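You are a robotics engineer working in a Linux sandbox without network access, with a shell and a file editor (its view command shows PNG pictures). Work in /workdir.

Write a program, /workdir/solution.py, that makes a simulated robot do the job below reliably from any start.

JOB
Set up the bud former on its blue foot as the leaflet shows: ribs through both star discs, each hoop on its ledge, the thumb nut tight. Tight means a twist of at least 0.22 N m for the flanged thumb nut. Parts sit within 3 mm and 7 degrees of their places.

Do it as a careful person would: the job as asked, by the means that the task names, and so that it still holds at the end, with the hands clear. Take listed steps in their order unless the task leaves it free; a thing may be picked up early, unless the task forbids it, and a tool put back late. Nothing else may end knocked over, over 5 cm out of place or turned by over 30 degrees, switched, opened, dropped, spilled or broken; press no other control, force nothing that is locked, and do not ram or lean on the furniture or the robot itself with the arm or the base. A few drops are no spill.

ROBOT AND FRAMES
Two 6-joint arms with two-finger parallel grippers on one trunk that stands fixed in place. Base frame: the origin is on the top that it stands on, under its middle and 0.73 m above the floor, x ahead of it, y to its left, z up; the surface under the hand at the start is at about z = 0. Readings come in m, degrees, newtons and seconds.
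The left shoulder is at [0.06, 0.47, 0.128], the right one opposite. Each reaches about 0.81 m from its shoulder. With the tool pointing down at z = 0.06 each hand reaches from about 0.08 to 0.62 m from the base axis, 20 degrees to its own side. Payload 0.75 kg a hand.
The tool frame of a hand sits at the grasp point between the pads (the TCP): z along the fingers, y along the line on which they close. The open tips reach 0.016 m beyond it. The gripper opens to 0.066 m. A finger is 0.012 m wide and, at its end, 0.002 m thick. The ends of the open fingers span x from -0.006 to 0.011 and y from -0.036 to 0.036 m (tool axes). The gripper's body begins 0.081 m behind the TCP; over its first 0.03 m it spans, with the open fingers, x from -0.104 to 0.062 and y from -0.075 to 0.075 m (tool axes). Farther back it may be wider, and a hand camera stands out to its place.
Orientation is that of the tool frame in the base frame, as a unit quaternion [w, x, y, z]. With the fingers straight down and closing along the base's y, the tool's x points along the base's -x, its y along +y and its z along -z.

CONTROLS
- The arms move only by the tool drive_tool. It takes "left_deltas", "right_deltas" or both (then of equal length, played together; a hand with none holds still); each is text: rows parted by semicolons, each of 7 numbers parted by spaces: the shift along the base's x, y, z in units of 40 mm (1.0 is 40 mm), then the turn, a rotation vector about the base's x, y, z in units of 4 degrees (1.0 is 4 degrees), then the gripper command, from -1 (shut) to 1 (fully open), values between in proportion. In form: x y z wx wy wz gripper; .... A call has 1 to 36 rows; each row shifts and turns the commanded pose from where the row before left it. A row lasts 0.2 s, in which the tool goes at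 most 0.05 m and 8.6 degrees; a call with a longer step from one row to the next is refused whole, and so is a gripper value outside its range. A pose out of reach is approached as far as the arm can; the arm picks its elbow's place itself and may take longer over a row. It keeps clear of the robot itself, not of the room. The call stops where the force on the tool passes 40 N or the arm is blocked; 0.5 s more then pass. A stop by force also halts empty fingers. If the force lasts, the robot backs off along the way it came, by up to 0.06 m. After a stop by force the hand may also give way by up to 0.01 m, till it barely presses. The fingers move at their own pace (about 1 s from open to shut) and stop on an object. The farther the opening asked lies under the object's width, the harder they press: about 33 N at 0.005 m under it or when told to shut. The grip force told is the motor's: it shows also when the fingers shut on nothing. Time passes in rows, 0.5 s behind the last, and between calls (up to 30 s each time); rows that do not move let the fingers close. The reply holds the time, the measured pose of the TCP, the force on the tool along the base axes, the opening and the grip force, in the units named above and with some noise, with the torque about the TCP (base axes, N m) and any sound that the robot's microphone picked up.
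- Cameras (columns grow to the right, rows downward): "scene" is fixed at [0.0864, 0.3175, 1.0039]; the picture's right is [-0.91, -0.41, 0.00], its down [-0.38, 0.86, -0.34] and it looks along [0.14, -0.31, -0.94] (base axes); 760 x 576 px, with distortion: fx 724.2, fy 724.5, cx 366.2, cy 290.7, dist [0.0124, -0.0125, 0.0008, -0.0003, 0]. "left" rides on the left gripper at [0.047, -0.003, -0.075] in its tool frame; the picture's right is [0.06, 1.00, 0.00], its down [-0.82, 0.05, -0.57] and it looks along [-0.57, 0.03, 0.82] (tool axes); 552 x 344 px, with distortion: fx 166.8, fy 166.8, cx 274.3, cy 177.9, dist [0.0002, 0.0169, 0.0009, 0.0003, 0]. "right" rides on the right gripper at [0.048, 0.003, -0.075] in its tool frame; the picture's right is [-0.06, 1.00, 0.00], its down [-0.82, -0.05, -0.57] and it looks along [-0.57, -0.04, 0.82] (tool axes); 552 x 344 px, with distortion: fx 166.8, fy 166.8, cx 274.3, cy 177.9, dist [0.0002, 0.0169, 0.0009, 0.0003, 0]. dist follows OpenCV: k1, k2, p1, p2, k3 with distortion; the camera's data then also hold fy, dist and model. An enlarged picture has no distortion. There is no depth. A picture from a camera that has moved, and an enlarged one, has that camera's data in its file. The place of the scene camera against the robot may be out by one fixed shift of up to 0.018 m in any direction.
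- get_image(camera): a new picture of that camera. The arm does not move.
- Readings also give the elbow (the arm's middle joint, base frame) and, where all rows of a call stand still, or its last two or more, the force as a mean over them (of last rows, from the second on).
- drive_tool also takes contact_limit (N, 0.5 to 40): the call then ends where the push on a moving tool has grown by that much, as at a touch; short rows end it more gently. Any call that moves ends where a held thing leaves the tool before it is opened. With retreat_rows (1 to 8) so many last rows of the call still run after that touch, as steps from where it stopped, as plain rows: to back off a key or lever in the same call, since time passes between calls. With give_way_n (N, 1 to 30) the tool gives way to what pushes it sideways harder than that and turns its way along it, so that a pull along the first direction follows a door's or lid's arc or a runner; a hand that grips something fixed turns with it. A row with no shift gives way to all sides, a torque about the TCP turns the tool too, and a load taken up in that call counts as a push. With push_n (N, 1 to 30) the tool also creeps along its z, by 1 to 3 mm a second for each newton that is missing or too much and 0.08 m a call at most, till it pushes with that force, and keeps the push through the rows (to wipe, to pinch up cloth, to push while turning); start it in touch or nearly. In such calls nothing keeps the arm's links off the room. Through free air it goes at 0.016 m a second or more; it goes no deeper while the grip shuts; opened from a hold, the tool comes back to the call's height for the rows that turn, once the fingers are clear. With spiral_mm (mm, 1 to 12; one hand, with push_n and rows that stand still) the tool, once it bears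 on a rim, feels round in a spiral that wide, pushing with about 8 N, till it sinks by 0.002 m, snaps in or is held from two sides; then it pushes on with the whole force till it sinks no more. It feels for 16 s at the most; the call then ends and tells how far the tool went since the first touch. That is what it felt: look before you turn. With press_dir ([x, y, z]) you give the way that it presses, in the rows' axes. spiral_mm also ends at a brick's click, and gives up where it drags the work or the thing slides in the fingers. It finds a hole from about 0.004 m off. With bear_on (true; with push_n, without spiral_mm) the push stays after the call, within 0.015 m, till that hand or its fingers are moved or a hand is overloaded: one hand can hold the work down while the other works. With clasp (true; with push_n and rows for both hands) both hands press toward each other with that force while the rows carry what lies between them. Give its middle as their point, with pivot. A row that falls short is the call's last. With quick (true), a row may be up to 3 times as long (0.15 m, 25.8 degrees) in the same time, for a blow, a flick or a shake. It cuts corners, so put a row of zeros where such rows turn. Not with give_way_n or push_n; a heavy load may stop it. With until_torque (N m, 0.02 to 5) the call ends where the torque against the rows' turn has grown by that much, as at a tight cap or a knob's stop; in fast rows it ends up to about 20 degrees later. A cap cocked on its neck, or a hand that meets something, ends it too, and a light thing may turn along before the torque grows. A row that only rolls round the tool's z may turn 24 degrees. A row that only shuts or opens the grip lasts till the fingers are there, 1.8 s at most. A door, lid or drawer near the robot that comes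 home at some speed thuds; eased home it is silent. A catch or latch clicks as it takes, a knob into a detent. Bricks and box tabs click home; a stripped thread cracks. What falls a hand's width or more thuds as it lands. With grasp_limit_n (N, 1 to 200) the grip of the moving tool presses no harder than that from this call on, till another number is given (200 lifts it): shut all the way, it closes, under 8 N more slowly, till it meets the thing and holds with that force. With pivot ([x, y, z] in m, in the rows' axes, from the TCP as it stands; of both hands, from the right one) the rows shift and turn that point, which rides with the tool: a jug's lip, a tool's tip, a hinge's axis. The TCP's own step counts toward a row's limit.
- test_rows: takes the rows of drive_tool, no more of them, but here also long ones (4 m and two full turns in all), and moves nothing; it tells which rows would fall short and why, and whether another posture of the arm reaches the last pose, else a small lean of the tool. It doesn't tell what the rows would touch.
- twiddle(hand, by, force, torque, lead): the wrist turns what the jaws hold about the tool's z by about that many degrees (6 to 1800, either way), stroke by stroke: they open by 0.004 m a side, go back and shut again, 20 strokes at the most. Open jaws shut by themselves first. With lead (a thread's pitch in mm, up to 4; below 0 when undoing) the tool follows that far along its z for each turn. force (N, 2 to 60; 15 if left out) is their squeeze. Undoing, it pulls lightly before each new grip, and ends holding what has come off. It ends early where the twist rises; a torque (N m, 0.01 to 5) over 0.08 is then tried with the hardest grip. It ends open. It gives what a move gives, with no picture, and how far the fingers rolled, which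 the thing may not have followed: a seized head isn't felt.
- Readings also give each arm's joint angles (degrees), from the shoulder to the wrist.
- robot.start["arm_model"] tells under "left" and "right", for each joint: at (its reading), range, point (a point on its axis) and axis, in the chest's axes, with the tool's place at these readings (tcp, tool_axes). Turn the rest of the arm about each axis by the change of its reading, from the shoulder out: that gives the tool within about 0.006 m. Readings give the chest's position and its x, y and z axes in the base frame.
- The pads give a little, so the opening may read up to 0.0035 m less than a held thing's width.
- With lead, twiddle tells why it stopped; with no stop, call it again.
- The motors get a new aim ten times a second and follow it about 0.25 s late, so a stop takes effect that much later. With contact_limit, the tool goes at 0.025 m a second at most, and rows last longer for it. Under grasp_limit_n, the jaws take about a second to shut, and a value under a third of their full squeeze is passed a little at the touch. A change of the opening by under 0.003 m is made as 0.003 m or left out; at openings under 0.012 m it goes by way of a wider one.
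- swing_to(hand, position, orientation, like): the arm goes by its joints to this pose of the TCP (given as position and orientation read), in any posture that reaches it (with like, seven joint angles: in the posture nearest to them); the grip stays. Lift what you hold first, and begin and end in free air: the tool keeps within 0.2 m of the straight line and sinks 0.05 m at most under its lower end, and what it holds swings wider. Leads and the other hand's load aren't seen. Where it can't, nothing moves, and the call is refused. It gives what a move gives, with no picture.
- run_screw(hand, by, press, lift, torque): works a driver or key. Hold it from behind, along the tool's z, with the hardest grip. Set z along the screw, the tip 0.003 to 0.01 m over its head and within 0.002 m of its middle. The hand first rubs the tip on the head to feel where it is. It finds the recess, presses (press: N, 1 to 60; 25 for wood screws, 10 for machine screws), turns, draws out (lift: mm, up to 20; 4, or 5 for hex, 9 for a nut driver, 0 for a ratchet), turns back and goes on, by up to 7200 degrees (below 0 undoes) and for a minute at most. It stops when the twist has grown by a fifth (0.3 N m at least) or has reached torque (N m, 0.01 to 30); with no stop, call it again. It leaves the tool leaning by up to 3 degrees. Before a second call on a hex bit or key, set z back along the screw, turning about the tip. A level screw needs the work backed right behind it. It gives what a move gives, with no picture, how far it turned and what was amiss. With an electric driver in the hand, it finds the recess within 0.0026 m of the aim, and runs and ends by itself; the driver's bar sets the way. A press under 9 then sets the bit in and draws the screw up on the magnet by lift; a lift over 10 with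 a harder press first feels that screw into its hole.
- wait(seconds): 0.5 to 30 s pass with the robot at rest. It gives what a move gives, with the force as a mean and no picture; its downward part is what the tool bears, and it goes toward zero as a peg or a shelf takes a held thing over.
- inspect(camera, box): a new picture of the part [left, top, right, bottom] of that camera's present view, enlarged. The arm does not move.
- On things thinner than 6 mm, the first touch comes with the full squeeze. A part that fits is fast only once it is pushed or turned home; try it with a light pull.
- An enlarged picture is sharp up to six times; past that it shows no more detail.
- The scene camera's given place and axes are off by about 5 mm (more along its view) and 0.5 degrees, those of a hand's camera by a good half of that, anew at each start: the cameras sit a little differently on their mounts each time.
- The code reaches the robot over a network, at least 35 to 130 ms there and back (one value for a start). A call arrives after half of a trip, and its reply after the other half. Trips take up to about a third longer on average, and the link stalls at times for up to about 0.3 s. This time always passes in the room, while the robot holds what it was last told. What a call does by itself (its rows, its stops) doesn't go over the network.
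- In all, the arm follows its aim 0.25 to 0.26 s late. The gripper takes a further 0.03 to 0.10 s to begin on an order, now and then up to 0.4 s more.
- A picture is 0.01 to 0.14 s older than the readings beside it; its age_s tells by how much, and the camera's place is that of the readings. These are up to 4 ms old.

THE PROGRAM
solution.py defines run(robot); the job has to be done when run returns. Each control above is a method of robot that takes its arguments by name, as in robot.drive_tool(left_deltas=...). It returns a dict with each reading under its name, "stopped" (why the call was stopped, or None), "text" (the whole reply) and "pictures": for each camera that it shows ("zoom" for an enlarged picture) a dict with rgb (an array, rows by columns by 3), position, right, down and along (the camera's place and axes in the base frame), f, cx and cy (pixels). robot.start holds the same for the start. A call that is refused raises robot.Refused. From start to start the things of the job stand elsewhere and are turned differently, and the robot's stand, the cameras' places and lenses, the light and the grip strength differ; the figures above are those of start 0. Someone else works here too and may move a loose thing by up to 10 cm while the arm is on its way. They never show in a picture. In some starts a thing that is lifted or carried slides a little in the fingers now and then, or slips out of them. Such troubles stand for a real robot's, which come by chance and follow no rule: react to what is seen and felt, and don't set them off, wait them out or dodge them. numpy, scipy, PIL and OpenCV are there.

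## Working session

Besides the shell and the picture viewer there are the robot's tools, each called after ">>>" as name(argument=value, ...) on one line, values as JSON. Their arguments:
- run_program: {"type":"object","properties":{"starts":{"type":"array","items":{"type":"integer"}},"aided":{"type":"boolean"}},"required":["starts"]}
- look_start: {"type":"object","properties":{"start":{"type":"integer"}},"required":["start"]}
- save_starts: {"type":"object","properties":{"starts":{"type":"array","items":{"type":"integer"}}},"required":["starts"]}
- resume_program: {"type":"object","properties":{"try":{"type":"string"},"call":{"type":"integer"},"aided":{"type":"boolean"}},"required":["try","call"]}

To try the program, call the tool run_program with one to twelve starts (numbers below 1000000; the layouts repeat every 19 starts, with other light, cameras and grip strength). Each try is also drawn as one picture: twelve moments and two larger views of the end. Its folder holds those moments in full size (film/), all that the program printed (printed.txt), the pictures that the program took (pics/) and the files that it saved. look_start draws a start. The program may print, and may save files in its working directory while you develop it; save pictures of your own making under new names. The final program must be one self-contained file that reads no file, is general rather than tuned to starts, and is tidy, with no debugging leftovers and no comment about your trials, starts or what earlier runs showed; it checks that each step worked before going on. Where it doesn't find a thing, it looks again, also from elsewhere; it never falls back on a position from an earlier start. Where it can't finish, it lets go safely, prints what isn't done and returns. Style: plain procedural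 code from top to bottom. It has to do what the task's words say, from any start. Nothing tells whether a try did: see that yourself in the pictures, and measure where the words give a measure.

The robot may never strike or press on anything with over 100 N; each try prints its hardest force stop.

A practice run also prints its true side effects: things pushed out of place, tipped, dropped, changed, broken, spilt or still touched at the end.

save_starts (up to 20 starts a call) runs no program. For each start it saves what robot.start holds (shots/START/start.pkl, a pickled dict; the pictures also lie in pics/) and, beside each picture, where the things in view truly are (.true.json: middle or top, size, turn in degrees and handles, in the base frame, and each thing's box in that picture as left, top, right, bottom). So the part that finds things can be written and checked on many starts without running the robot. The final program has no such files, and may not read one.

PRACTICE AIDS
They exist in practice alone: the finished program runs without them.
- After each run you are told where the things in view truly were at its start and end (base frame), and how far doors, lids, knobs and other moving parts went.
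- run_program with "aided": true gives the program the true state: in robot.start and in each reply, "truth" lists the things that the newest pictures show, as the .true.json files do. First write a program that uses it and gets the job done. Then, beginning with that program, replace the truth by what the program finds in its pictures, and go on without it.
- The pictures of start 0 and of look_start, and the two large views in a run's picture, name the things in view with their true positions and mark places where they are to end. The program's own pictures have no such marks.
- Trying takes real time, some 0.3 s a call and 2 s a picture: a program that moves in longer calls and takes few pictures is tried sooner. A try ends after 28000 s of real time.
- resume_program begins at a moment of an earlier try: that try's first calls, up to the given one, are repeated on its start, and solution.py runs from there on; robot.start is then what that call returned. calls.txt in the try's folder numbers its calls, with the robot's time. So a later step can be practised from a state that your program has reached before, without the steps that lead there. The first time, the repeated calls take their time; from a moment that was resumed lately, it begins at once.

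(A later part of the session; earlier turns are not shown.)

```bash
cd /workdir && cat src/d_arm.py src/e_move.py
```

```text
# ---------------------------------------------------------------- the arms' geometry

# Joints: the waist's azimuth, the upper arm's lean, the elbow's bend, and the wrist's roll, pitch and twist.
LOWEST = np.array([-125, -40, 14, -150, 16, -163])
HIGHEST = np.array([125, 78, 152, 150, 122, 163])
FRICTION = np.array([0.19, 0.67, 0.3, 0.2, 0.27, 0.25])
SAG = np.array([0, -0.95, -0.45, -0.4, -0.15, 0])
AIM_DOUBT = np.diag(np.square([8, 8, 10, 1.5, 1.5, 1.5]))
ROW_GRAIN = np.array([0.1, 0.1, 0.1, 0.01, 0.01, 0.01])
FULL_OPENING = 66.0
FINGERTIPS = np.array([2.5, 0, 16])


def finger_shape(side):
    cuts = [prism(np.array([(x0, y0), (x1, y0), (x1, y1), (x0, y1)]) * (1, side), z, z)
            for x0, x1, y0, y1, z in ((-2.6, 7.6, 0, 1.7, 16), (-19.5, 16.4, 4.8, 21.8, -29.4), (-31, 31, 7, 30, -48), (-31, 31, 9, 31, -81))]
    return shape([np.vstack(cuts[:2]), np.vstack(cuts[1:])], 3)


FINGERS = {side: finger_shape(side) for side in (1, -1)}
GRIPPER = shape([block(-108, 66, -79, 79, -135, -77), block(-55, 55, -55, 55, -235, -135)], 6)
FOREARM = shape([block(-50, 50, -50, 50, -330, 30)], 8)

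state = {}
arms = {}
things = {}
fixtures = {}


def make_arm(model, chest):
    """An arm's size, and its calibration: joint offsets, the camera's offset on its mount, and the joints' sag."""
    point, tcp = np.array(model["point"]) * 1000, np.array(model["tcp"]) * 1000
    return dict(shoulder=point[1] + np.array(chest) * 1000, upper=norm(point[3] - point[1]), fore=norm(point[5] - point[3]),
                hand=norm(tcp - point[5]), cal=np.zeros(16), grip=1.0, load=None, hold=SAME, doubt=AIM_DOUBT, tips=[])


def links(arm, q):
    """Poses of the forearm at the wrist and of the tool."""
    elbow = pose(arm["shoulder"], (0, 0, q[0])) @ pose(turn=(0, q[1], 0)) @ pose((0, 0, arm["upper"]), (0, q[2], 0))
    wrist = elbow @ pose((0, 0, arm["fore"]), (0, 0, q[3]))
    return wrist, wrist @ pose(turn=(0, q[4], 0)) @ pose((0, 0, arm["hand"]), (0, 0, q[5]))


def joints_for(arm, T):
    """Elbow-up joint angles that put the tool at T; the arm is stretched where T is out of reach."""
    d = T[:3, 3] - arm["hand"] * T[:3, 2] - arm["shoulder"]
    a, b = arm["upper"], arm["fore"]
    c = min(max(norm(d), 50), a + b - 1e-3)
    bend = np.degrees(np.arccos((c * c - a * a - b * b) / (2 * a * b)))
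    lean = np.degrees(np.arccos(unit(d)[2]) - np.arccos((a * a + c * c - b * b) / (2 * a * c)))
    W = (spin(azimuth(d)) @ pose(turn=(0, lean + bend, 0)))[:3, :3].T @ T[:3, :3]
    return np.array([azimuth(d), lean, bend, azimuth(W[:, 2]), tilt_of(W), azimuth(W[2] * (-1, 1, 0))])


def leverage(q):
    """How hard the arm's weight pulls on each joint, as a share of the most that it can."""
    lean, fore, roll, pitch = np.radians([q[1], q[1] + q[2], q[3], q[4]])
    return np.array([0, np.sin(lean), np.sin(fore), -np.sin(fore) * np.sin(roll) * np.sin(pitch),
                     np.sin(fore) * np.cos(roll) * np.cos(pitch) + np.cos(fore) * np.sin(pitch), 0])


def joint_errors(cal, q):
    """How far the joints truly are from what their motors read: a fixed offset and a sag under weight."""
    return cal[:6] + np.r_[0, cal[12:], 0] * leverage(q)


def tool_at(arm, q):
    """Where the tool truly is when the motors read q."""
    return links(arm, q + joint_errors(arm["cal"], q))[1]


def joints_to(arm, T):
    """What the motors must read for the tool to be truly at T."""
    q = joints_for(arm, T)
    return q - joint_errors(arm["cal"], q - arm["cal"][:6])


def strain(arm, q):
    """How awkward a posture is; endless beyond the joints' ranges or with the elbow out to the side of the table."""
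    spare = np.minimum(q - LOWEST, HIGHEST - q)
    sideways = arm["upper"] * np.sin(np.radians(q[1] - 11)) * np.sin(np.radians(q[0])) * np.sign(arm["shoulder"][1])
    return np.inf if spare.min() < 0 or sideways > 60 else np.exp(-spare / 12).sum() + (q[3] / 120) ** 2


def solids(arm, q, opening):
    wrist, tool = links(arm, q + joint_errors(arm["cal"], q))
    return [(body, tool @ pose((0, side * opening / 2, 0))) for side, body in FINGERS.items()] + [(GRIPPER, tool), (FOREARM, wrist)]


# ---------------------------------------------------------------- moving the arms

class Trouble(Exception):
    """A step did not come out as it should."""


def other(hand):
    return "right" if hand == "left" else "left"


def read_pose(hand):
    w, x, y, z = state["readings"][hand + "_orientation"]
    return pose(np.array(state["readings"][hand + "_position"]) * 1000, Rotation.from_quat([x, y, z, w]).as_rotvec(degrees=True))


def joints_now(hand):
    return joints_for(arms[hand], read_pose(hand))


def tool_pose(hand):
    return tool_at(arms[hand], joints_now(hand))


def opening_now(hand):
    return state["readings"][hand + "_grip_width"] * 1000


def play(hand, steps, **options):
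    """Drive the hand by the steps, one row each."""
    arm = arms[hand]
    for first in range(0, len(steps), 36):
        rows = ["%.5f %.5f %.5f %.5f %.5f %.5f %.3f" % (*s[:3] / 40, *s[3:] / 4, arm["grip"]) for s in steps[first:first + 36]]
        reply = state["robot"].drive_tool(**{hand + "_deltas": "; ".join(rows)}, **options)
        state["readings"].update(reply)
        if reply["stopped"]:
            arm.update(aim=read_pose(hand), doubt=AIM_DOUBT)
            raise Trouble(f"the {hand} hand was stopped: {reply['stopped']}")


def drive(hand, path, **options):
    """Command the motors through the joint angles of the path, in steps as fine as the rows can be."""
    arm, steps = arms[hand], []
    for q in path:
        T = links(arm, q)[1]
        whole = gap(arm["aim"], T)
        for left in range(int(max(norm(whole[:3]) / 45, norm(whole[3:]) / 8)) + 1, 0, -1):
            steps.append(np.round(gap(arm["aim"], T) / left / ROW_GRAIN) * ROW_GRAIN)
            arm["aim"] = nudged(arm["aim"], steps[-1])
    play(hand, steps, **options)


def lag(q, way):
    """How far each motor trails its command in a posture while it turns that way, by weight and by friction."""
    load = leverage(q)
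    sag = SAG * (load + (0, 0.85 * load[2], 0, 0, 0, 0))
    return sag + way * FRICTION * (1 + 0.55 * np.abs(sag))


def forget_aim(hand):
    """Where the command is not known, take it that the arm rests just behind it."""
    q = joints_now(hand)
    arms[hand].update(aim=links(arms[hand], q + lag(q, 0))[1], doubt=AIM_DOUBT)


def correct_aim(hand, goal, moved):
    """After a move in free air, what the moving joints missed tells where the command really is."""
    arm, q = arms[hand], joints_now(hand)
    miss, T = (q - goal)[moved], links(arm, q)[1]
    H = np.transpose([10 * (joints_for(arm, pose(d[:3]) @ T @ pose(turn=d[3:])) - q) for d in np.eye(6) / 10])[moved]
    P = arm["doubt"] + 0.001 * AIM_DOUBT
    gain = P @ H.T @ np.linalg.inv(H @ P @ H.T + (0.04 + max(np.abs(miss).max() - 1, 0) ** 2) * np.eye(len(H)))
    fix = gain @ miss
    arm.update(aim=pose(fix[:3]) @ arm["aim"] @ pose(turn=fix[3:]), doubt=P - gain @ H @ P)


def follow(hand, path, free=True):
    """Follow the path and come to rest at its end. Each joint is led by as much as it trails its command."""
    ways, before = np.clip(np.diff(path, axis=0) / 0.025, -1, 1), joints_now(hand)
    rows = [q + lag(q, way) for q, way in zip(path[1:], ways)]
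    drive(hand, rows + [rows[-1]] * 2 + [path[-1] + lag(path[-1], 0)])
    moved = (np.abs(ways[-4:].mean(0)) == 1) & (np.abs(joints_now(hand) - before) > 0.5)
    if free and moved.any():
        correct_aim(hand, path[-1], moved)


def line(hand, A, B, pace):
    step = gap(A, B)
    count = int(max(norm(step[:3]) / pace, norm(step[3:]) / 3)) + 1
    return [joints_to(arms[hand], nudged(A, step * k / count)) for k in range(count + 1)]


def glide(hand, T, pace=6, free=True):
    """Move the tool straight to T by pace millimetres a row."""
    follow(hand, line(hand, tool_pose(hand), T, pace), free)


def land(hand, T, within, way, point=(0, 0, 0)):
    """Glide to T. The joints stick in short moves, so after a miss at the given point of the tool, back off and return."""
    for tries_left in range(5, -1, -1):
        glide(hand, T, 3)
        miss = apply(inv(T) @ tool_pose(hand), point) - point
        log("land", miss, gap(T, tool_pose(hand))[3:])
        if (np.abs(miss) < within).all() or not tries_left:
            return
        glide(hand, pose(-9 * way) @ T, 4, False)


def set_jaws(hand, opening):
    arms[hand]["grip"] = np.clip(2 * opening / FULL_OPENING - 1, -1, 1)
    play(hand, [np.zeros(6)])


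def body_of(name):
    return KINDS[things[name]["kind"]]["body"]


def bodies(without=()):
    """Shape and pose of each part whose place is known, those in a hand included."""
    for hand, arm in arms.items():
        if arm["load"]:
            things[arm["load"]]["T"] = tool_pose(hand) @ arm["hold"]
    return [(body_of(name), t["T"]) for name, t in things.items() if t["T"] is not None and name not in without]


def obstacles(hand, without=(), other_hand=True):
    """Points on all that the hand must not touch."""
    solid = [*bodies([*without, arms[hand]["load"]]), *fixtures.values()]
    if other_hand:
        solid += solids(arms[other(hand)], joints_now(other(hand)), opening_now(other(hand)))
    return np.vstack([apply(T, body["skin"]) for body, T in solid])


def room(hand, q, cloud):
    """The clearance of the hand and its load in a posture."""
    arm = arms[hand]
    load = [(KINDS[things[arm["load"]]["kind"]]["hull"], tool_at(arm, q) @ arm["hold"])] if arm["load"] else []
    return clearance(load + solids(arm, q, opening_now(hand)), cloud)


def spaced(arm, stops, pace):
    """Joint angles through the stops, about pace millimetres apart at the hand."""
    path = [stops[0]]
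    for a, b in zip(stops, stops[1:]):
        places = [tool_at(arm, q) for q in np.linspace(a, b, 5)]
        steps = np.array([gap(A, B) for A, B in zip(places, places[1:])])
        length = max(norm(steps[:, :3]).sum(), 4 * norm(steps[:, 3:]).sum(), 4 * np.abs(b - a).max())
        path += list(np.linspace(a, b, int(length / pace) + 2)[1:])
    return path


def raised(arm, q, shift):
    """A posture with the hand shifted as far as the arm reaches."""
    T = pose(shift) @ tool_at(arm, q)
    wrist = T[:3, 3] - arm["hand"] * T[:3, 2] - arm["shoulder"]
    high = joints_to(arm, pose(unit(wrist) * min(0, 590 - norm(wrist))) @ T)
    high[5] = q[5] + wrap(high[5] - q[5])
    return np.clip(high, LOWEST + 1, HIGHEST - 1)


def route(hand, goal):
    """Postures on a way to the goal that keeps clear of everything. Branches grow from both ends, upward at first."""
    arm, start, cloud, rng = arms[hand], joints_now(hand), obstacles(hand), np.random.default_rng(0)
    ends = [(room(hand, q, cloud), tool_at(arm, q)) for q in (start, goal)]

    def clear(q, margin):
        away = [(space, gap(T, tool_at(arm, q))) for space, T in ends]
        needed = min(margin, *[space - 1.5 + 0.12 * max(norm(d[:3]) + norm(d[3:]) - 20, 0) for space, d in away])
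        return (strain(arm, q) < np.inf or np.abs(q - start).max() < 8) and room(hand, q, cloud) >= needed

    def joined(a, b, margin):
        return all(clear(q, margin) for q in rng.permutation(spaced(arm, [a, b], 12)))

    for margin in (20, 12, 7):
        trees = [[start]], [[goal]]
        for k in range(240):
            tree, branch = trees[k % 2], trees[k % 2][0]
            if k < 12:
                q = raised(arm, branch[0], (0, 0, (0, 30, 60, 100, 150, 200)[k // 2]))
            else:
                branch = tree[rng.integers(len(tree))]
                q = raised(arm, branch[-1], rng.uniform((-70, -70, 0), (70, 70, 110))) + rng.normal(0, (0, 0, 0, 8, 8, 15)) * (k // 2 % 3)
            if joined(branch[-1], q, margin):
                tree.append(branch + [q] * (k > 1))
                for far in sorted(trees[1 - k % 2], key=lambda b: norm(b[-1] - q))[:7]:
                    if joined(q, far[-1], margin):
                        return (tree[-1] + far[::-1])[::-1 if k % 2 else 1]
    raise Trouble(f"no free way for the {hand} hand")


def travel(hand, goal):
    """Go to a posture by a free way, slowly at its two ends."""
    path = spaced(arms[hand], route(hand, goal), 7)
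    picked, k = [], 0
    while k < len(path) - 1:
        picked.append(path[k])
        k += min(4, 1 + min(k, len(path) - k - 1) // 5)
    follow(hand, picked + [goal])
    if np.abs(joints_now(hand) - goal).max() > 1.5:
        forget_aim(hand)


def park(hand):
    """Bring the hand to rest high above its own side of the table."""
    arm = arms[hand]
    goal = joints_to(arm, pose(arm["shoulder"] + (290, 0, 120), (0, 165, 0)))
    if np.abs(goal - joints_now(hand)).max() > 5:
        travel(hand, goal)
```

```bash
cd /workdir && cat src/f_look.py src/g_find.py
```

```text
# ---------------------------------------------------------------- cameras and calibration

def eye_pose(arm, q, cal):
    return links(arm, q + joint_errors(cal, q))[1] @ pose(cal[6:9], cal[9:12]) @ arm["mount"]


def picture(camera, points, margin=0):
    """A new view, enlarged to the points and a margin of millimetres round them."""
    whole = dict(state["lenses"][camera])
    if camera in arms:
        whole["T"] = eye_pose(arms[camera], joints_now(camera), arms[camera]["cal"])
    size = np.array(whole["rgb"].shape[1::-1])
    points = np.vstack([np.array(points) + margin * s * whole["T"][:3, k] for s in (-1, 1) for k in (0, 1)])
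    uv = np.clip(project(whole, points), 0, size)
    span = np.round(size * np.clip((np.ptp(uv, axis=0) / size).max(), 1 / 6, 1))
    corner = np.clip(np.round((uv.min(0) + uv.max(0) - span) / 2), 0, size - span)
    view = make_view(state["robot"].inspect(camera=camera, box=[int(v) for v in [*corner, *corner + span]])["pictures"]["zoom"])
    view["fingers"] = [b for hand in arms for b in solids(arms[hand], joints_now(hand), opening_now(hand))[:2 if hand == camera else 4]]
    if camera in arms:
        arm = arms[camera]
        view["q"] = joints_for(arm, view["T"] @ inv(arm["mount"]))
        view["T"] = eye_pose(arm, view["q"], arm["cal"])
    else:
        view["T"] = whole["T"]
    return view


def sight_fingers(hand):
    """Note where the camera sees the point between its own fingertips."""
    arm, T = arms[hand], tool_pose(hand)
    view = dict(picture(hand, apply(T, block(-15, 15, -45, 45, -10, 18))), fingers=())
    parts = [(body, pose((0, side * (opening_now(hand) + 1) / 2, 0))) for side, body in FINGERS.items()]
    T, share, _ = match(view, parts, [T], 40, (3, 3, 3, 0.3, 0.3, 0.3))
    log("tips", share, apply(inv(tool_pose(hand)) @ T, FINGERTIPS) - FINGERTIPS)
    if share > 0.75:
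        arm["tips"].append(apply(arm["mount"] @ inv(view["T"]) @ T, FINGERTIPS))


def calibrate(hand, view, T, cov):
    """Add a sighting of the foot, and fit both arms' calibration and the foot's place to all sightings so far."""
    cov = cov + np.diag(np.square([0.3, 0.3, 0.3, 0.08, 0.08, 0.08]))
    state["sightings"].append((hand, view["q"], inv(view["T"]) @ T, np.linalg.cholesky(np.linalg.inv(cov)).T))
    spread = np.tile([3, 1, 1, 4, 3, 3, 3, 3, 3, 0.3, 0.3, 0.3, 0.4, 0.4, 0.4, 0.6], 2)
    F = things["foot"]["T"]

    def misses(x):
        foot, cal = pose((x[32], x[33], 0), (0, 0, x[34])), dict(zip(arms, (x[:16], x[16:32])))
        each = [weight @ gap(foot, eye_pose(arms[h], q, cal[h]) @ seen) for h, q, seen, weight in state["sightings"]]
        each += [apply(pose(cal[h][6:9], cal[h][9:12]), tips) - FINGERTIPS for h in arms for tips in arms[h]["tips"]]
        return np.concatenate([x[:32] / spread, (x[32:34] - F[:2, 3]) / 100] + [m / (1 + m @ m / 25) ** 0.25 for m in each])

    x = least_squares(misses, np.r_[arms["left"]["cal"], arms["right"]["cal"], F[:2, 3], azimuth(F[:3, 0])], max_nfev=8).x
    arms["left"]["cal"], arms["right"]["cal"], things["foot"]["T"] = x[:16], x[16:32], pose((x[32], x[33], 0), (0, 0, x[34]))
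    view["T"] = eye_pose(arms[hand], view["q"], arms[hand]["cal"])
    log("cal", hand, len(state["sightings"]), x[32:], gap(things["foot"]["T"], view["T"] @ state["sightings"][-1][2]), arms[hand]["cal"])


def vantage(hand, target, distance, turn=0, tilt=40, roll=0):
    """A free posture whose camera looks at the target about as asked: turned from the arm's own side, and tilted."""
    arm, cloud, options = arms[hand], obstacles(hand), []
    for far, a, b in product((1, 1.15, 1.3), range(-60, 61, 20), (-20, -10, 0, 10, 20, 30)):
        gaze = spin(azimuth(target - arm["shoulder"]) + turn + a) @ pose(turn=(0, 180 - tilt - b, 0))
        T = pose(target) @ gaze @ spin(roll) @ pose((0, 0, -far * distance), (0, 10, 0)) @ pose(-arm["mount"][:3, 3])
        q = joints_to(arm, T)
        options.append((strain(arm, q) + 8 * (far - 1) + abs(a) / 30 + abs(b) / 15, q))
    for cost, q in sorted(options, key=lambda o: o[0]):
        if cost < np.inf and room(hand, q, cloud) > 25:
            return q
    raise Trouble(f"the {hand} hand finds no place to look from")


def table_grid(spacing):
    """Places on that part of the table where the parts of the kit may lie."""
    back = fixtures["leaflet"][1][0, 3]
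    return np.array([(x, y, 0) for x in np.arange(spacing / 2, back + 40, spacing) for y in np.arange(spacing / 2 - 320, 520, spacing)])


def sight_foot_roughly(hand):
    """The first sighting, while the hand's true direction is unknown: the foot is the large blue patch."""
    F = things["foot"]["T"]
    view = picture(hand, [F[:3, 3]], 170)
    red, green, blue = cv2.GaussianBlur(view["rgb"], (0, 0), 2).astype(np.float32).transpose(2, 0, 1)
    mask = ((blue > 1.25 * red + 5) & (blue > green)).astype(np.float32)
    places = table_grid(6)
    plate = np.array([(x, y, PLATE_TOP) for r in (30, 50, 68) for x, y in circle(r, 12)])
    cover = sample(mask, project(view, places[:, None] + plate)).mean(1)
    place = places[cover >= 0.9 * cover.max()].mean(0)
    poses = [pose(place + far * unit(place - view["T"][:3, 3]), (0, 0, azimuth(F[:3, 0]) + a))
             for far in (-30, -15, 0, 15, 30) for a in range(-20, 21, 5)]
    T, share, _ = match(view, [(body_of("foot"), SAME)], poses, 25, (20, 20, 20, 5, 5, 5), keep=6)
    if not state["sightings"] and cover.max() > 0.3:
        things["foot"]["T"] = pose(place, (0, 0, azimuth(T[:3, 0])))
    return view, T, share


def calibrate_hand(hand):
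    """Look at the foot from several sides, since the readings are off by some degrees. Returns the views."""
    foot, views = [(body_of("foot"), SAME)], []
    set_jaws(hand, FULL_OPENING)
    for turn, tilt, roll in 2 * [(0, 30, 0), (45, 40, 0), (45, 40, 45), (0, 60, 0), (-45, 40, -45), (-45, 40, 0), (0, 30, 60), (0, 30, -60)]:
        F = things["foot"]["T"]
        travel(hand, vantage(hand, F[:3, 3] + 50 * Z, 290 if views else 400, turn, tilt, roll))
        sight_fingers(hand)
        if views:
            view = picture(hand, [F[:3, 3] + 10 * Z, F[:3, 3] + 110 * Z], 80)
            T, share, _ = match(view, foot, [F @ spin(a) for a in (-4, -2, 0, 2, 4)], 60, (12, 12, 12, 3, 3, 3), keep=5)
        else:
            view, T, share = sight_foot_roughly(hand)
        keep("cal", view, share=share, T=T)
        if share > 0.5:
            calibrate(hand, view, *fit([view], foot, T, (20, 20, 20, 5, 5, 5), (), (3, 2, 2))[::2])
            views.append(view)
        if len(views) == 7:
            return views
    raise Trouble(f"the {hand} camera does not find the foot")


# ---------------------------------------------------------------- finding the parts

MAP_PIXEL = 1.25


def find_leaflet(view):
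    poses = [pose((540, y, 0), (0, 0, a)) for y in (-100, 0, 100) for a in range(-12, 13, 2)]
    T, share, _ = match(view, [(LEAFLET, SAME)], poses, 70, (50, 60, 3, 0.5, 0.5, 6))
    log("leaflet", T[:3, 3], share)
    return pose((T[0, 3] - 10, T[1, 3], 0), (0, 0, azimuth(T[:3, 0]))) if share > 0.4 else None


def top_view(views, middle, half, level, rise, dark):
    """The views laid flat on a level with their edges averaged, and where a part's middle, rise higher, may be."""
    lens = dict(position=(middle + (level + 5000) * Z) / 1000, right=X, down=-Y, along=-Z, f=5000 / MAP_PIXEL, cx=half, cy=half)
    u, v = np.meshgrid(*2 * [MAP_PIXEL * np.arange(-half, half + 1)])
    grid = middle + np.dstack([u, -v, np.full(u.shape, level)])
    total, count = np.zeros((9, *u.shape), np.float32), np.full(u.shape, 0.3, np.float32)
    for view in views:
        free = np.full(view["rgb"].shape[:2], 255, np.uint8)
        for (body, T), part in product(view["fingers"][:2], (slice(0, 16), slice(16, 32))):
            cv2.fillConvexPoly(free, cv2.convexHull(project(view, apply(T, body["corners"][part])).astype(np.int32)), 0)
        uv = project(view, grid)
        free = cv2.erode(sample(free, uv), np.ones((15, 15), np.uint8))
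        x, y, w, h = cv2.boundingRect(free)
        if w and h:
            crop = np.s_[..., y:y + h, x:x + w]
            flat = make_view(dict(lens, rgb=sample(cv2.GaussianBlur(view["rgb"], (0, 0), 0.8), uv[y:y + h, x:x + w])))
            red, seen = flat["rgb"][..., 0], free[crop] > 0
            total[crop] += np.array([*edge_maps(flat, 1.2), red < 0.8 * np.median(red[seen])]) * seen
            count[crop] += seen
    top = make_view(dict(lens, rgb=np.dstack(3 * [200 + 30 * (total[8] / count) ** 2])))
    top["maps", 1.2] = total[:8] / count + (2 * edge_maps(top, 2) if dark else 0)
    return top, ~taken(grid + rise * Z) * (cv2.blur(total[8] / count, (11, 11)) if dark else 1)


def taken(points):
    """Which of the points lie within something known, behind the robot or behind the leaflet."""
    solid = [(KINDS[t["kind"]]["hull"], t["T"]) for t in things.values() if t["T"] is not None and "hoop" not in t["kind"]]
    out = (points[..., 0] < 0) | (apply(inv(fixtures["leaflet"][1]), points)[..., 0] > 0)
    for body, T in [*solid, *fixtures.values()]:
        near = norm(points - apply(T, body["middle"])) < body["radius"]
        for planes in body["planes"]:
            out[near] |= (apply(inv(T), points[near]) @ planes[:, :3].T + planes[:, 3]).max(1) < 0
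    return out


def candidates(kind, views, middle, reach):
    """Free places where the outline of a part at rest suits the views best."""
    body, reach, found = KINDS[kind]["body"], int(reach / MAP_PIXEL), []
    for level, rests in KINDS[kind]["rests"].items():
        top, weight = top_view(views, middle, reach + 64, level, apply(rests[0], body["middle"])[2] - level, "sleeve" in kind)
        poses, best = [pose(middle) @ R for R in rests], []
        for T in slide(top, [(body, SAME)], poses, reach, blur=1.2, keep=60, most=120, weight=weight[64:-64, 64:-64]):
            if all(norm(apply(T, body["middle"]) - apply(B, body["middle"])) > 8 for B in best):
                best.append(T)
        found += best[:4]
    return found


def weigh(views, parts, T, spread):
    """Fit the parts to all views. They differ a little in their errors, so each one judges the result on its own."""
    T = fit(views, parts, T, spread, bodies(), (6, 4, 3, 2))[0]
    counts = [len(seen_edges(v, [(b, T @ P) for b, P in parts], [*bodies(), *v["fingers"]])[0]) for v in views]
    shares = [n * match(v, parts, [T], 9, (2, 2, 1, 0.2, 0.2, 0.2), bodies(), 1)[1] for v, n in zip(views, counts) if n]
    return T, sum(shares) / (sum(counts) + 10)


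def identify(names, views, middle, reach):
    """Give each of these parts the free place that the views bear out best, if any does."""
    fits = [(name, *weigh(views, [(body_of(name), SAME)], T, (4, 4, 1, 1, 1, 6)))
            for name in names for T in candidates(things[name]["kind"], views, middle, reach)]
    for name, T, share in sorted(fits, key=lambda f: -f[2]):
        log("cand", name, T[:3, 3], share)
        if things[name]["T"] is None and share > 0.62 and not taken(apply(T, [body_of(name)["middle"]]))[0]:
            things[name]["T"] = T


def identify_rack(views, middle, reach):
    """The rack looks much the same turned round or a place farther on; the ribs in it tell."""
    rib = body_of(RIBS[0])
    parts = [(body_of("rack"), SAME)] + [(rib, pose((0, k * RACK_PITCH, 0))) for k in range(8)]
    poses = [T @ inv(RACK_MIDDLE) @ spin(a) @ RACK_MIDDLE for T in candidates("rack", views, middle, reach) for a in (0, 180)]
    fits = [fit(views, parts, T, (4, 4, 1, 0.3, 0.3, 2), bodies(), (6, 4, 3, 2)) for T in poses]
    T = max(fits, key=lambda f: f[1], default=[SAME])[0]
    shares = [weigh(views, [(rib, SAME)], T @ pose((0, k * RACK_PITCH, 0)), (1, 1, 1, 0.3, 0.3, 0.3))[1] for k in range(-2, 10)]
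    means = np.convolve(shares, np.full(8, 1 / 8), "valid")
    log("rack", np.array(shares))
    for name, (_, place) in zip(["rack", *RIBS], parts if means.max() > 0.55 else ()):
        things[name]["T"] = T @ pose((0, (means.argmax() - 2) * RACK_PITCH, 0)) @ place


def refine_leaflet(views):
    parts, rough = [(LEAFLET, SAME)], fixtures["leaflet"][1]
    fits = [fit(views, parts, rough @ pose((x, y, 0)), (5, 10, 1, 0.5, 0.5, 2)) for x in range(-18, 37, 6) for y in (-12, 0, 12)]
    T, share = weigh(views, parts, max(fits, key=lambda f: f[1])[0], (5, 10, 1, 0.5, 0.5, 2))
    log("leaflet", rough[:3, 3], T[:3, 3], share)
    if share > 0.6:
        fixtures["leaflet"] = LEAFLET, T


def add_stand(name, first, second, pieces):
    """A stand that reaches from under one part to under another."""
    if things[first]["T"] is not None and things[second]["T"] is not None:
        a, b = things[first]["T"][:3, 3], things[second]["T"][:3, 3]
        fixtures[name] = shape(pieces(norm(b - a)), 1), pose(a * (1, 1, 0), (0, 0, azimuth(b - a)))


def peg_board(length):
    return [block(-42, length + 42, -32, 32, 0, 12)] + [rod(5, 12, 32, 12) + k * length / 3 * X for k in (1, 2)]


def hoop_rails(length):
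    return [block(-78, length + 68, y0, y1, 0, top) for y0, y1, top in ((-30, 30, 12), (-26, -17, 27.5), (17, 26, 27.5))]


def identify_all(views):
    middle, reach = np.array([290.0, 100.0, 0.0]), 420
    if things["rack"]["T"] is None:
        refine_leaflet(views)
        identify_rack(views, middle, reach)
    for group in (("wide disc", "narrow disc", *HOOPS), ("short sleeve", "long sleeve", "nut")):
        identify([name for name in group if things[name]["T"] is None], views, middle, reach)
        add_stand("board", "wide disc", "narrow disc", peg_board)
        add_stand("rails", "large hoop", "middle hoop", hoop_rails)


def survey_views(hand, places):
    views = []
    for place in places:
        try:
            travel(hand, vantage(hand, place, 380, 0, 10))
        except Trouble:
            continue
        views.append(picture(hand, [place], 150))
        keep("survey", views[-1])
    return views


def survey_places(hand, shift=0):
    """A round over the hand's half of the table."""
    rows = (-20, -200) if hand == "right" else (150, 350)
    return [np.array([x + shift, y + shift, 0.0]) for y, order in zip(rows, (1, -1)) for x in (130, 300, 450)[::order]]


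def survey():
    """Calibrate both hands on the foot, and find all the parts."""
    things["foot"]["T"], views = pose((320, 0, 0)), []
    for hand in arms:
        park(hand)
    for hand in ("right", "left"):
        calibrate_hand(hand)
        views += [(hand, view) for view in survey_views(hand, survey_places(hand))]
        park(hand)
    for hand, view in views:
        view["T"] = eye_pose(arms[hand], view["q"], arms[hand]["cal"])
    del fixtures["unseen"]
    identify_all([view for _, view in views])


def start_up(robot):
    start = robot.start
    state.update(robot=robot, readings=dict(start), sightings=[], lenses={c: make_view(p) for c, p in start["pictures"].items()})
    for hand in ("left", "right"):
        arm = arms[hand] = make_arm(start["arm_model"][hand], start["chest position"])
        arm.update(aim=read_pose(hand), mount=inv(read_pose(hand)) @ state["lenses"][hand]["T"])
        fixtures[hand + " base"] = shape([rod(110, 0, 25), rod(70, 25, 170)], 6), pose(arm["shoulder"] * (1, 1, 0))
    for name in [*KINDS, *RIBS]:
        if name != "rib":
            things[name] = dict(kind="rib" if name.startswith("rib") else name, T=None, seat=None)
    fixtures["pole"] = shape([rod(50, 0, 70), rod(30, 70, 600)], 5), SAME
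    fixtures["other work"] = shape([block(170, 700, -800, -330, 0, 110)], 8), SAME
    fixtures["other leaflet"] = LEAFLET, pose((470, -560, 0))
    fixtures["unseen"] = shape([block(40, 540, -330, 440, 0, 165)], 8), SAME
    leaflet = find_leaflet(state["lenses"]["scene"])
    fixtures["leaflet"] = LEAFLET, pose((470, 0, 0)) if leaflet is None else leaflet
```

```bash
cd /workdir && cat src/h_plan.py src/i_act.py src/z_debug.py
```

```text
# ---------------------------------------------------------------- choosing a hand and a grasp

def jaws_for(width):
    return min(width + (10 if width < 10 else 14), FULL_OPENING)


def seats(name):
    """The poses that a part may take in the former, in the foot's frame."""
    kind = things[name]["kind"]
    if kind == "rib":
        used = [azimuth(t["seat"][:3, 0]) for t in things.values() if t["kind"] == "rib" and t["seat"] is not None]
        turns = [spin(a) for a in range(0, 360, 45) if all(abs(wrap(a - b)) > 20 for b in used)]
    elif "hoop" in kind:
        turns = [spin(a + 22.5) for a in range(0, 360, 45)]
    else:
        turns = [S for S in KINDS[kind]["turns"] if S[2, 2] > 0]
    return [pose((0, 0, SEAT_HEIGHTS[kind])) @ S for S in turns]


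def way_in(kind, seat, drop):
    """Poses of a part on its way to its seat, or to where it is let go to slide down the rest of the rod."""
    if kind == "rib":
        return [seat @ pose(shift) for shift in ((36, 0, 18), (0, 0, 18), (0, 0, 0))]
    return [pose((0, 0, z)) @ seat for z in np.linspace(ROD_TOP + 14 - seat[2, 3], drop, 5)]


def pick_lane(P, width):
    """Poses of the tool with the jaws' opening, in to a grasp and up with the part."""
    return [(P @ pose((0, 0, -back)), jaws_for(width)) for back in (0, 50, 25, 12)] + [(pose((0, 0, z)) @ P, width) for z in (0, 30)]


def place_lane(way, G, width):
    """Poses of the tool with the jaws' opening, along a part's way and back from it."""
    return [(way[-1] @ G @ pose((0, 0, -back)), jaws_for(width)) for back in (0, 45, 20)] + [(T @ G, width) for T in way]


def lane_strain(hand, lane):
    arm, total, first = arms[hand], 0, None
    for T, _ in lane:
        q = joints_to(arm, T)
        first = q if first is None else first
        total = max(total, strain(arm, q) if np.abs(q - first).max() < 60 else np.inf)
        if total == np.inf:
            break
    return total


def lane_crowding(hand, lane, cloud):
    least = 40
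    for T, opening in lane:
        least = min(least, clearance(solids(arms[hand], joints_to(arms[hand], T), opening), cloud))
        if least < 1:
            return np.inf
    return 4 * np.exp(-least / 3)


def best_lane(hand, options, clouds):
    """The cheapest of the (cost, lane, name, result) options, with the arm's strain and the lack of room counted in."""
    best = np.inf, None
    for cost, lane, name, result in sorted(((c + lane_strain(hand, lane), lane, *rest) for c, lane, *rest in options), key=lambda o: o[0]):
        if cost >= best[0]:
            break
        best = min(best, (cost + lane_crowding(hand, lane, clouds[name]), result), key=lambda b: b[0])
    return best


def best_pick(hand, names, G, width, clouds):
    turns = KINDS[things[names[0]]["kind"]]["turns"]
    return best_lane(hand, [(0, pick_lane(things[n]["T"] @ S @ G, width), n, (n, S)) for n in names for S in turns], clouds)


def best_place(hand, name, G, width, clouds, goals):
    kind, F = things[name]["kind"], things["foot"]["T"]
    drops = (0, 8, 16, 24, 32, 44) if kind not in ("rib", "nut") else (0,)
    return best_lane(hand, [((drop / 16) ** 2, place_lane(way_in(kind, F @ seat, drop), G, width), name, (seat, drop))
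                            for seat in goals for drop in drops], clouds)


def make_plan(names, goals):
    """Which hand takes which of these like parts, and how, to bring it to one of the goals; None if neither can."""
    best = dict(cost=np.inf)
    for hand in arms:
        clouds = {name: obstacles(hand, [name], False) for name in names}
        for cost, width, G in sorted(KINDS[things[names[0]]["kind"]]["grasps"], key=lambda g: g[0]):
            if cost < best["cost"]:
                placing, place = best_place(hand, names[0], G, width, clouds, goals)
                picking, pick = best_pick(hand, names, G, width, clouds) if cost + placing < best["cost"] else (np.inf, None)
                if cost + placing + picking < best["cost"]:
                    best = dict(cost=cost + placing + picking, hand=hand, name=pick[0], turn=pick[1], grasp=G, width=width,
                                seat=place[0], drop=place[1], parts=(cost, picking, placing))
    return best if best["cost"] < np.inf else None


# ---------------------------------------------------------------- taking and setting parts

def outline_points(name, T):
    return apply(T, KINDS[things[name]["kind"]]["hull"]["corners"])


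def sight(hand, name, poses, doubt, spread, view=None):
    """Look for a part within doubt millimetres of one of the poses. Returns its pose and how well the picture shows it."""
    view = view or picture(hand, np.vstack([outline_points(name, T) for T in poses]), doubt + 6)
    reach = doubt * view["f"][0] / max(apply(inv(view["T"]), apply(poses[0], body_of(name)["middle"]))[2], 40)
    T, share, _ = match(view, [(body_of(name), SAME)], poses, min(reach, 90), spread, bodies([name]))
    keep("sight", view, name=name, T=T, share=share)
    return T, share


def part_pose(hand):
    return tool_pose(hand) @ arms[hand]["hold"]


def check_hold(hand, swing=4):
    """Measure how the part sits in the fingers. Above all, it may have swung about the line between the pads."""
    arm, T, pads = arms[hand], part_pose(hand), tool_pose(hand) @ pose((2.5, 0, 10))
    axes = np.kron(np.eye(2), pads[:3, :3])
    axes[:3, 3:] = np.radians(np.cross(pads[:3, :3].T, T[:3, 3] - pads[:3, 3])).T
    poses = [pads @ pose(turn=(0, a, 0)) @ inv(pads) @ T for a in range(-swing, swing + 1, 2)]
    T, share = sight(hand, arm["load"], poses, 2, axes @ np.diag(np.square([1, 0.7, 1, 1.2, 2, 1.2])) @ axes.T)
    log("hold", share, gap(SAME, inv(pads) @ T @ inv(part_pose(hand)) @ pads), opening_now(hand))
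    if share > 0.5:
        arm["hold"] = inv(tool_pose(hand)) @ T
    return share


def pick(plan):
    hand, name, G = plan["hand"], plan["name"], plan["grasp"]
    arm, thing = arms[hand], things[name]
    thing["T"] = thing["T"] @ plan["turn"]
    park(other(hand))
    set_jaws(hand, jaws_for(plan["width"]))
    travel(hand, joints_to(arm, thing["T"] @ G @ pose((0, 0, -50))))
    for back, doubt, within in ((18, 10, 3), (0, 3, (1.3, 1.8, 1.8))):
        T, share = sight(hand, name, [thing["T"]], doubt, (doubt, doubt, doubt / 2, 0.7, 0.7, 2))
        log("see", name, share, gap(thing["T"], T))
        if share < 0.55:
            raise Trouble(f"the {name} is not where it was")
        thing["T"] = T
        land(hand, T @ G @ pose((0, 0, -back)), within, (T @ G)[:3, 2], (0, 0, 10))
    set_jaws(hand, 0)
    log("shut", opening_now(hand), state["readings"][hand + "_finger_force"], gap(tool_pose(hand), thing["T"] @ G))
    if not plan["width"] - 4.5 < opening_now(hand) < plan["width"] + 3 or opening_now(hand) < 1:
        raise Trouble(f"the fingers missed the {name}")
    hold = inv(tool_pose(hand)) @ thing["T"]
    hold[1, 3] = inv(G)[1, 3]
    arm.update(load=name, hold=hold)
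    glide(hand, pose((0, 0, 32)) @ tool_pose(hand), 4, False)
    check_hold(hand)


def carry(hand, T, pace=4, free=True):
    """Bring the held part straight to the pose T."""
    glide(hand, T @ inv(arms[hand]["hold"]), pace, free)


def sway_about(hand, T, sway):
    """Circle the held part twice about the pose T, by shifts and turns in its own axes."""
    arm, t = arms[hand], np.linspace(0, 4 * np.pi, 21)
    swing = np.stack([np.cos(t), np.sin(t), 0 * t, np.sin(t / 2), 0 * t, np.sin(t / 2)], 1) * sway
    swing *= np.clip(4 - np.abs(2 * t / np.pi - 4), 0, 1)[:, None]
    follow(hand, [joints_now(hand)] + [joints_to(arm, T @ pose(s[:3], s[3:]) @ inv(arm["hold"])) for s in swing], False)


def feed(hand, goal, way, sway, stride=8, short=2.0):
    """Push the held part along the way to the goal. Where it catches, sway it ever wider under a light push."""
    size, last, caught = 0.4, np.inf, np.inf
    for _ in range(40):
        left = (goal[:3, 3] - part_pose(hand)[:3, 3]) @ way
        log("feed", left, gap(part_pose(hand), goal), np.array(state["readings"][hand + "_contact_force"]))
        if left < short:
            return
        if last - left > 1.5:
            carry(hand, pose(way * min(stride - left, 3)) @ goal, 3, False)
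        elif size < 4.5 or caught - left > 4:
            size, caught = 1.2 if caught - left > 4 else size + 0.8, left
            log("sway", size)
            sway_about(hand, pose(way * (8 - left)) @ goal, size * sway)
        else:
            break
        last = left
    raise Trouble(f"the {arms[hand]['load']} does not go in")


def assembly():
    """The foot and the parts on it, in the foot's frame."""
    return [(body_of("foot"), SAME)] + [(body_of(n), t["seat"]) for n, t in things.items() if t["seat"] is not None]


def sight_foot(hand, F, points, doubt=2):
    """Where this hand's camera sees the foot and the parts on it from here."""
    view = picture(hand, apply(F, points), 10)
    loose = bodies(["foot"] + [n for n, t in things.items() if t["seat"] is not None])
    T, share, _ = match(view, assembly(), [F], 25, (doubt, doubt, doubt, 0.4, 0.4, 0.5), loose)
    log("foot", share, gap(F, T))
    keep("foot", view, name="foot", T=T, share=share)
    return T if share > 0.4 else F


def release(hand, width):
    arm = arms[hand]
    follow(hand, [joints_now(hand)] * 2, False)
    things[arm["load"]]["T"], arm["load"] = part_pose(hand), None
    set_jaws(hand, jaws_for(width))
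    glide(hand, tool_pose(hand) @ pose((0, 0, -45)), 4, False)


def thread_on(plan):
    """Put the held sleeve or disc over the rod's tip and on down the square."""
    hand, seat, F = plan["hand"], plan["seat"], things["foot"]["T"]
    arm = arms[hand]

    def at(z):
        return F @ pose((0, 0, z - seat[2, 3])) @ seat

    travel(hand, joints_to(arm, at(ROD_TOP + 14) @ inv(arm["hold"])))
    check_hold(hand)
    F = sight_foot(hand, F, rod(20, 90, ROD_TOP))
    land(hand, at(ROD_TOP + 4) @ inv(arm["hold"]), 1.5, -Z, arm["hold"][:3, 3])
    sway = np.array([1, 1, 0, 0, 0, 1.2 if "disc" in plan["name"] else 0])
    feed(hand, at(SQUARE_TOP - 10), -Z, sway)
    lowest = seat[2, 3] + max(plan["drop"], 12)
    for z in np.linspace(SQUARE_TOP - 10, lowest, int((SQUARE_TOP - lowest) / 20) + 1)[1:]:
        carry(hand, at(z), 3, False)
        log("down", gap(part_pose(hand), at(z)))
        if part_pose(hand)[2, 3] - z > 11:
            break
    check_hold(hand)
    release(hand, plan["width"])
    return F


def slot_in(plan):
    """Slide the held rib sideways into both discs' slots, and then down into its socket."""
    hand, seat, F = plan["hand"], plan["seat"], things["foot"]["T"]
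    arm = arms[hand]
    travel(hand, joints_to(arm, F @ seat @ pose((36, 0, 18)) @ inv(arm["hold"])))
    check_hold(hand)
    F = sight_foot(hand, F, rod(50, 14, 120))
    ready = F @ seat @ pose((26, 0, 18))
    land(hand, ready @ inv(arm["hold"]), (2.5, 1, 2.5), -ready[:3, 0], apply(arm["hold"], (20, 0, 25)))
    feed(hand, F @ seat @ pose((0, 0, 18)), -(F @ seat)[:3, 0], np.array([0, 1, 0, 1, 0, 0]))
    feed(hand, F @ seat @ pose((0, 0, 0.5)), -Z, np.array([1, 1, 0, 0, 0, 0]))
    release(hand, plan["width"])
    return F


def lower_on(plan):
    """Lower the held hoop over the ribs onto its ledge."""
    hand, seat, F = plan["hand"], plan["seat"], things["foot"]["T"]
    arm = arms[hand]
    travel(hand, joints_to(arm, F @ pose((0, 0, ROD_TOP + 14 - seat[2, 3])) @ seat @ inv(arm["hold"])))
    check_hold(hand)
    F = sight_foot(hand, F, rod(50, 70, ROD_TOP))
    land(hand, F @ pose((0, 0, 26)) @ seat @ inv(arm["hold"]), 1.5, -Z, arm["hold"][:3, 3])
    feed(hand, F @ pose((0, 0, 0.5)) @ seat, -Z, np.array([1, 1, 0, 0, 0, 0]))
    release(hand, plan["width"])
    return F


def install(names, goals):
    plan = make_plan(names, goals)
    if plan is None:
        raise Trouble(f"no hand can set the {names[0]}")
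    name, hand = plan["name"], plan["hand"]
    log("PLAN", name, hand, plan["cost"], plan["width"], "lean", 180 - tilt_of(plan["grasp"]), "drop", plan["drop"], azimuth(plan["seat"][:3, 0]))
    pick(plan)
    F = (slot_in if name in RIBS else lower_on if name in HOOPS else thread_on)(plan)
    T, share = sight(hand, name, [F @ plan["seat"]], 4, (2, 2, 3, 2, 2, 3))
    log("SET", name, share, gap(F @ plan["seat"], T))
    things[name].update(seat=plan["seat"], T=things["foot"]["T"] @ plan["seat"])


def hardest_socket(name):
    """Of the free sockets, the one that points farthest away from the arms; it needs the most room."""
    F = things["foot"]["T"]
    return max(seats(name), key=lambda S: min(norm(apply(F @ S, (70, 0, 0)) - arm["shoulder"]) for arm in arms.values()))


import pickle, time, traceback
np.set_printoptions(precision=2, suppress=True, linewidth=200)
LOG = open("log.txt", "w")
KEPT = [0]
SEEN = set()
T0 = time.time()


def log(*a):
    print("%6.1f %4d" % (state["readings"]["clock"], time.time() - T0), *[round(float(x), 2) if isinstance(x, (float, np.floating)) else x for x in a], file=LOG, flush=True)


def keep(tag, view, **k):
    KEPT[0] += 1
    log("pic", KEPT[0], tag, *[v for n, v in k.items() if isinstance(v, float)], k.get("name", ""))
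    d = {n: v for n, v in view.items() if isinstance(n, str) and n not in ("slopes", "fingers", "rgb")}
    d["png"] = cv2.imencode(".png", view["rgb"])[1]
    d.update(tag=tag, info=k, things={n: dict(t) for n, t in things.items()}, fixtures={n: f[1] for n, f in fixtures.items()},
             arms={h: dict(a) for h, a in arms.items()}, readings={n: v for n, v in state["readings"].items() if n not in ("pictures", "text", "truth")})
    with open("views.pkl", "ab") as f:
        pickle.dump(d, f)


class Counting:
    def __init__(self, robot, calls=0):
        self._r, self.calls = robot, calls

    def __getattr__(self, name):
        f = getattr(self._r, name)
        if name in ("start", "Refused"):
            return f

        def call(**k):
            self.calls += 1
            r = f(**k)
            if name == "drive_tool":
                t = r["text"].split("\n")[0]
                import re
                key = re.sub(r"[-0-9.]+", "#", t)[:60]
                if key not in SEEN:
                    SEEN.add(key); log("TEXT", r["text"][:400].replace("\n", " | "))
            return r
        return call


def checkpoint(tag):
    import zlib
    log("CHECKPOINT", tag, state["robot"].calls)
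    lenses = {c: {k: (np.zeros_like(v) if k == "rgb" else v) for k, v in l.items() if isinstance(k, str) and k != "slopes"} for c, l in state["lenses"].items()}
    st = {k: v for k, v in state.items() if k not in ("robot", "lenses", "readings")}
    st.update(lenses=lenses, readings={n: v for n, v in state["readings"].items() if n not in ("pictures", "text", "truth")})
    open("state_%d.pkl" % state["robot"].calls, "wb").write(zlib.compress(pickle.dumps(dict(state=st, arms=arms, things=things, fixtures=fixtures, calls=state["robot"].calls))))


def begin(robot):
    """True if resumed from a checkpoint"""
    if "RESUME" in globals():
        import base64, zlib
        ds = [pickle.loads(zlib.decompress(base64.b64decode(r))) for r in RESUME]
        d = min(ds, key=lambda d: abs(d["state"]["readings"]["clock"] - robot.start["clock"]) + 1000 * sum(norm(np.array(d["state"]["readings"][h + "_position"]) - robot.start[h + "_position"]) for h in ("left", "right")))
        state.update(d["state"], robot=Counting(robot, d["calls"])); arms.update(d["arms"]); things.update(d["things"]); fixtures.update(d["fixtures"])
        for arm in arms.values():
            arm.setdefault("doubt", AIM_DOUBT)
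        return True
    start_up(Counting(robot))
    return False


_play, _follow = play, follow


def play(hand, steps, **options):
    arm = arms[hand]
    arm.setdefault("true", read_pose(hand))
    for s in steps:
        arm["true"] = nudged(arm["true"], s)
    try:
        _play(hand, steps, **options)
    except Trouble:
        arm["true"] = read_pose(hand)
        raise


def follow(hand, path, free=True):
    arm, before = arms[hand], joints_now(hand)
    _follow(hand, path, free)
    if free and np.abs(joints_now(hand) - path[-1]).max() > 2.5:
        log("BIG MISS", joints_now(hand) - path[-1], state["readings"]["text"][:300].replace("\n", " | "))
    with open("moves.pkl", "ab") as f:
        pickle.dump(dict(hand=hand, path=np.array(path), before=before, after=joints_now(hand), true=joints_for(arm, arm["true"]), free=free, load=arm["load"],
                         clock=state["readings"]["clock"], force=state["readings"][hand + "_contact_force"], torque=state["readings"][hand + "_torque"]), f)
```

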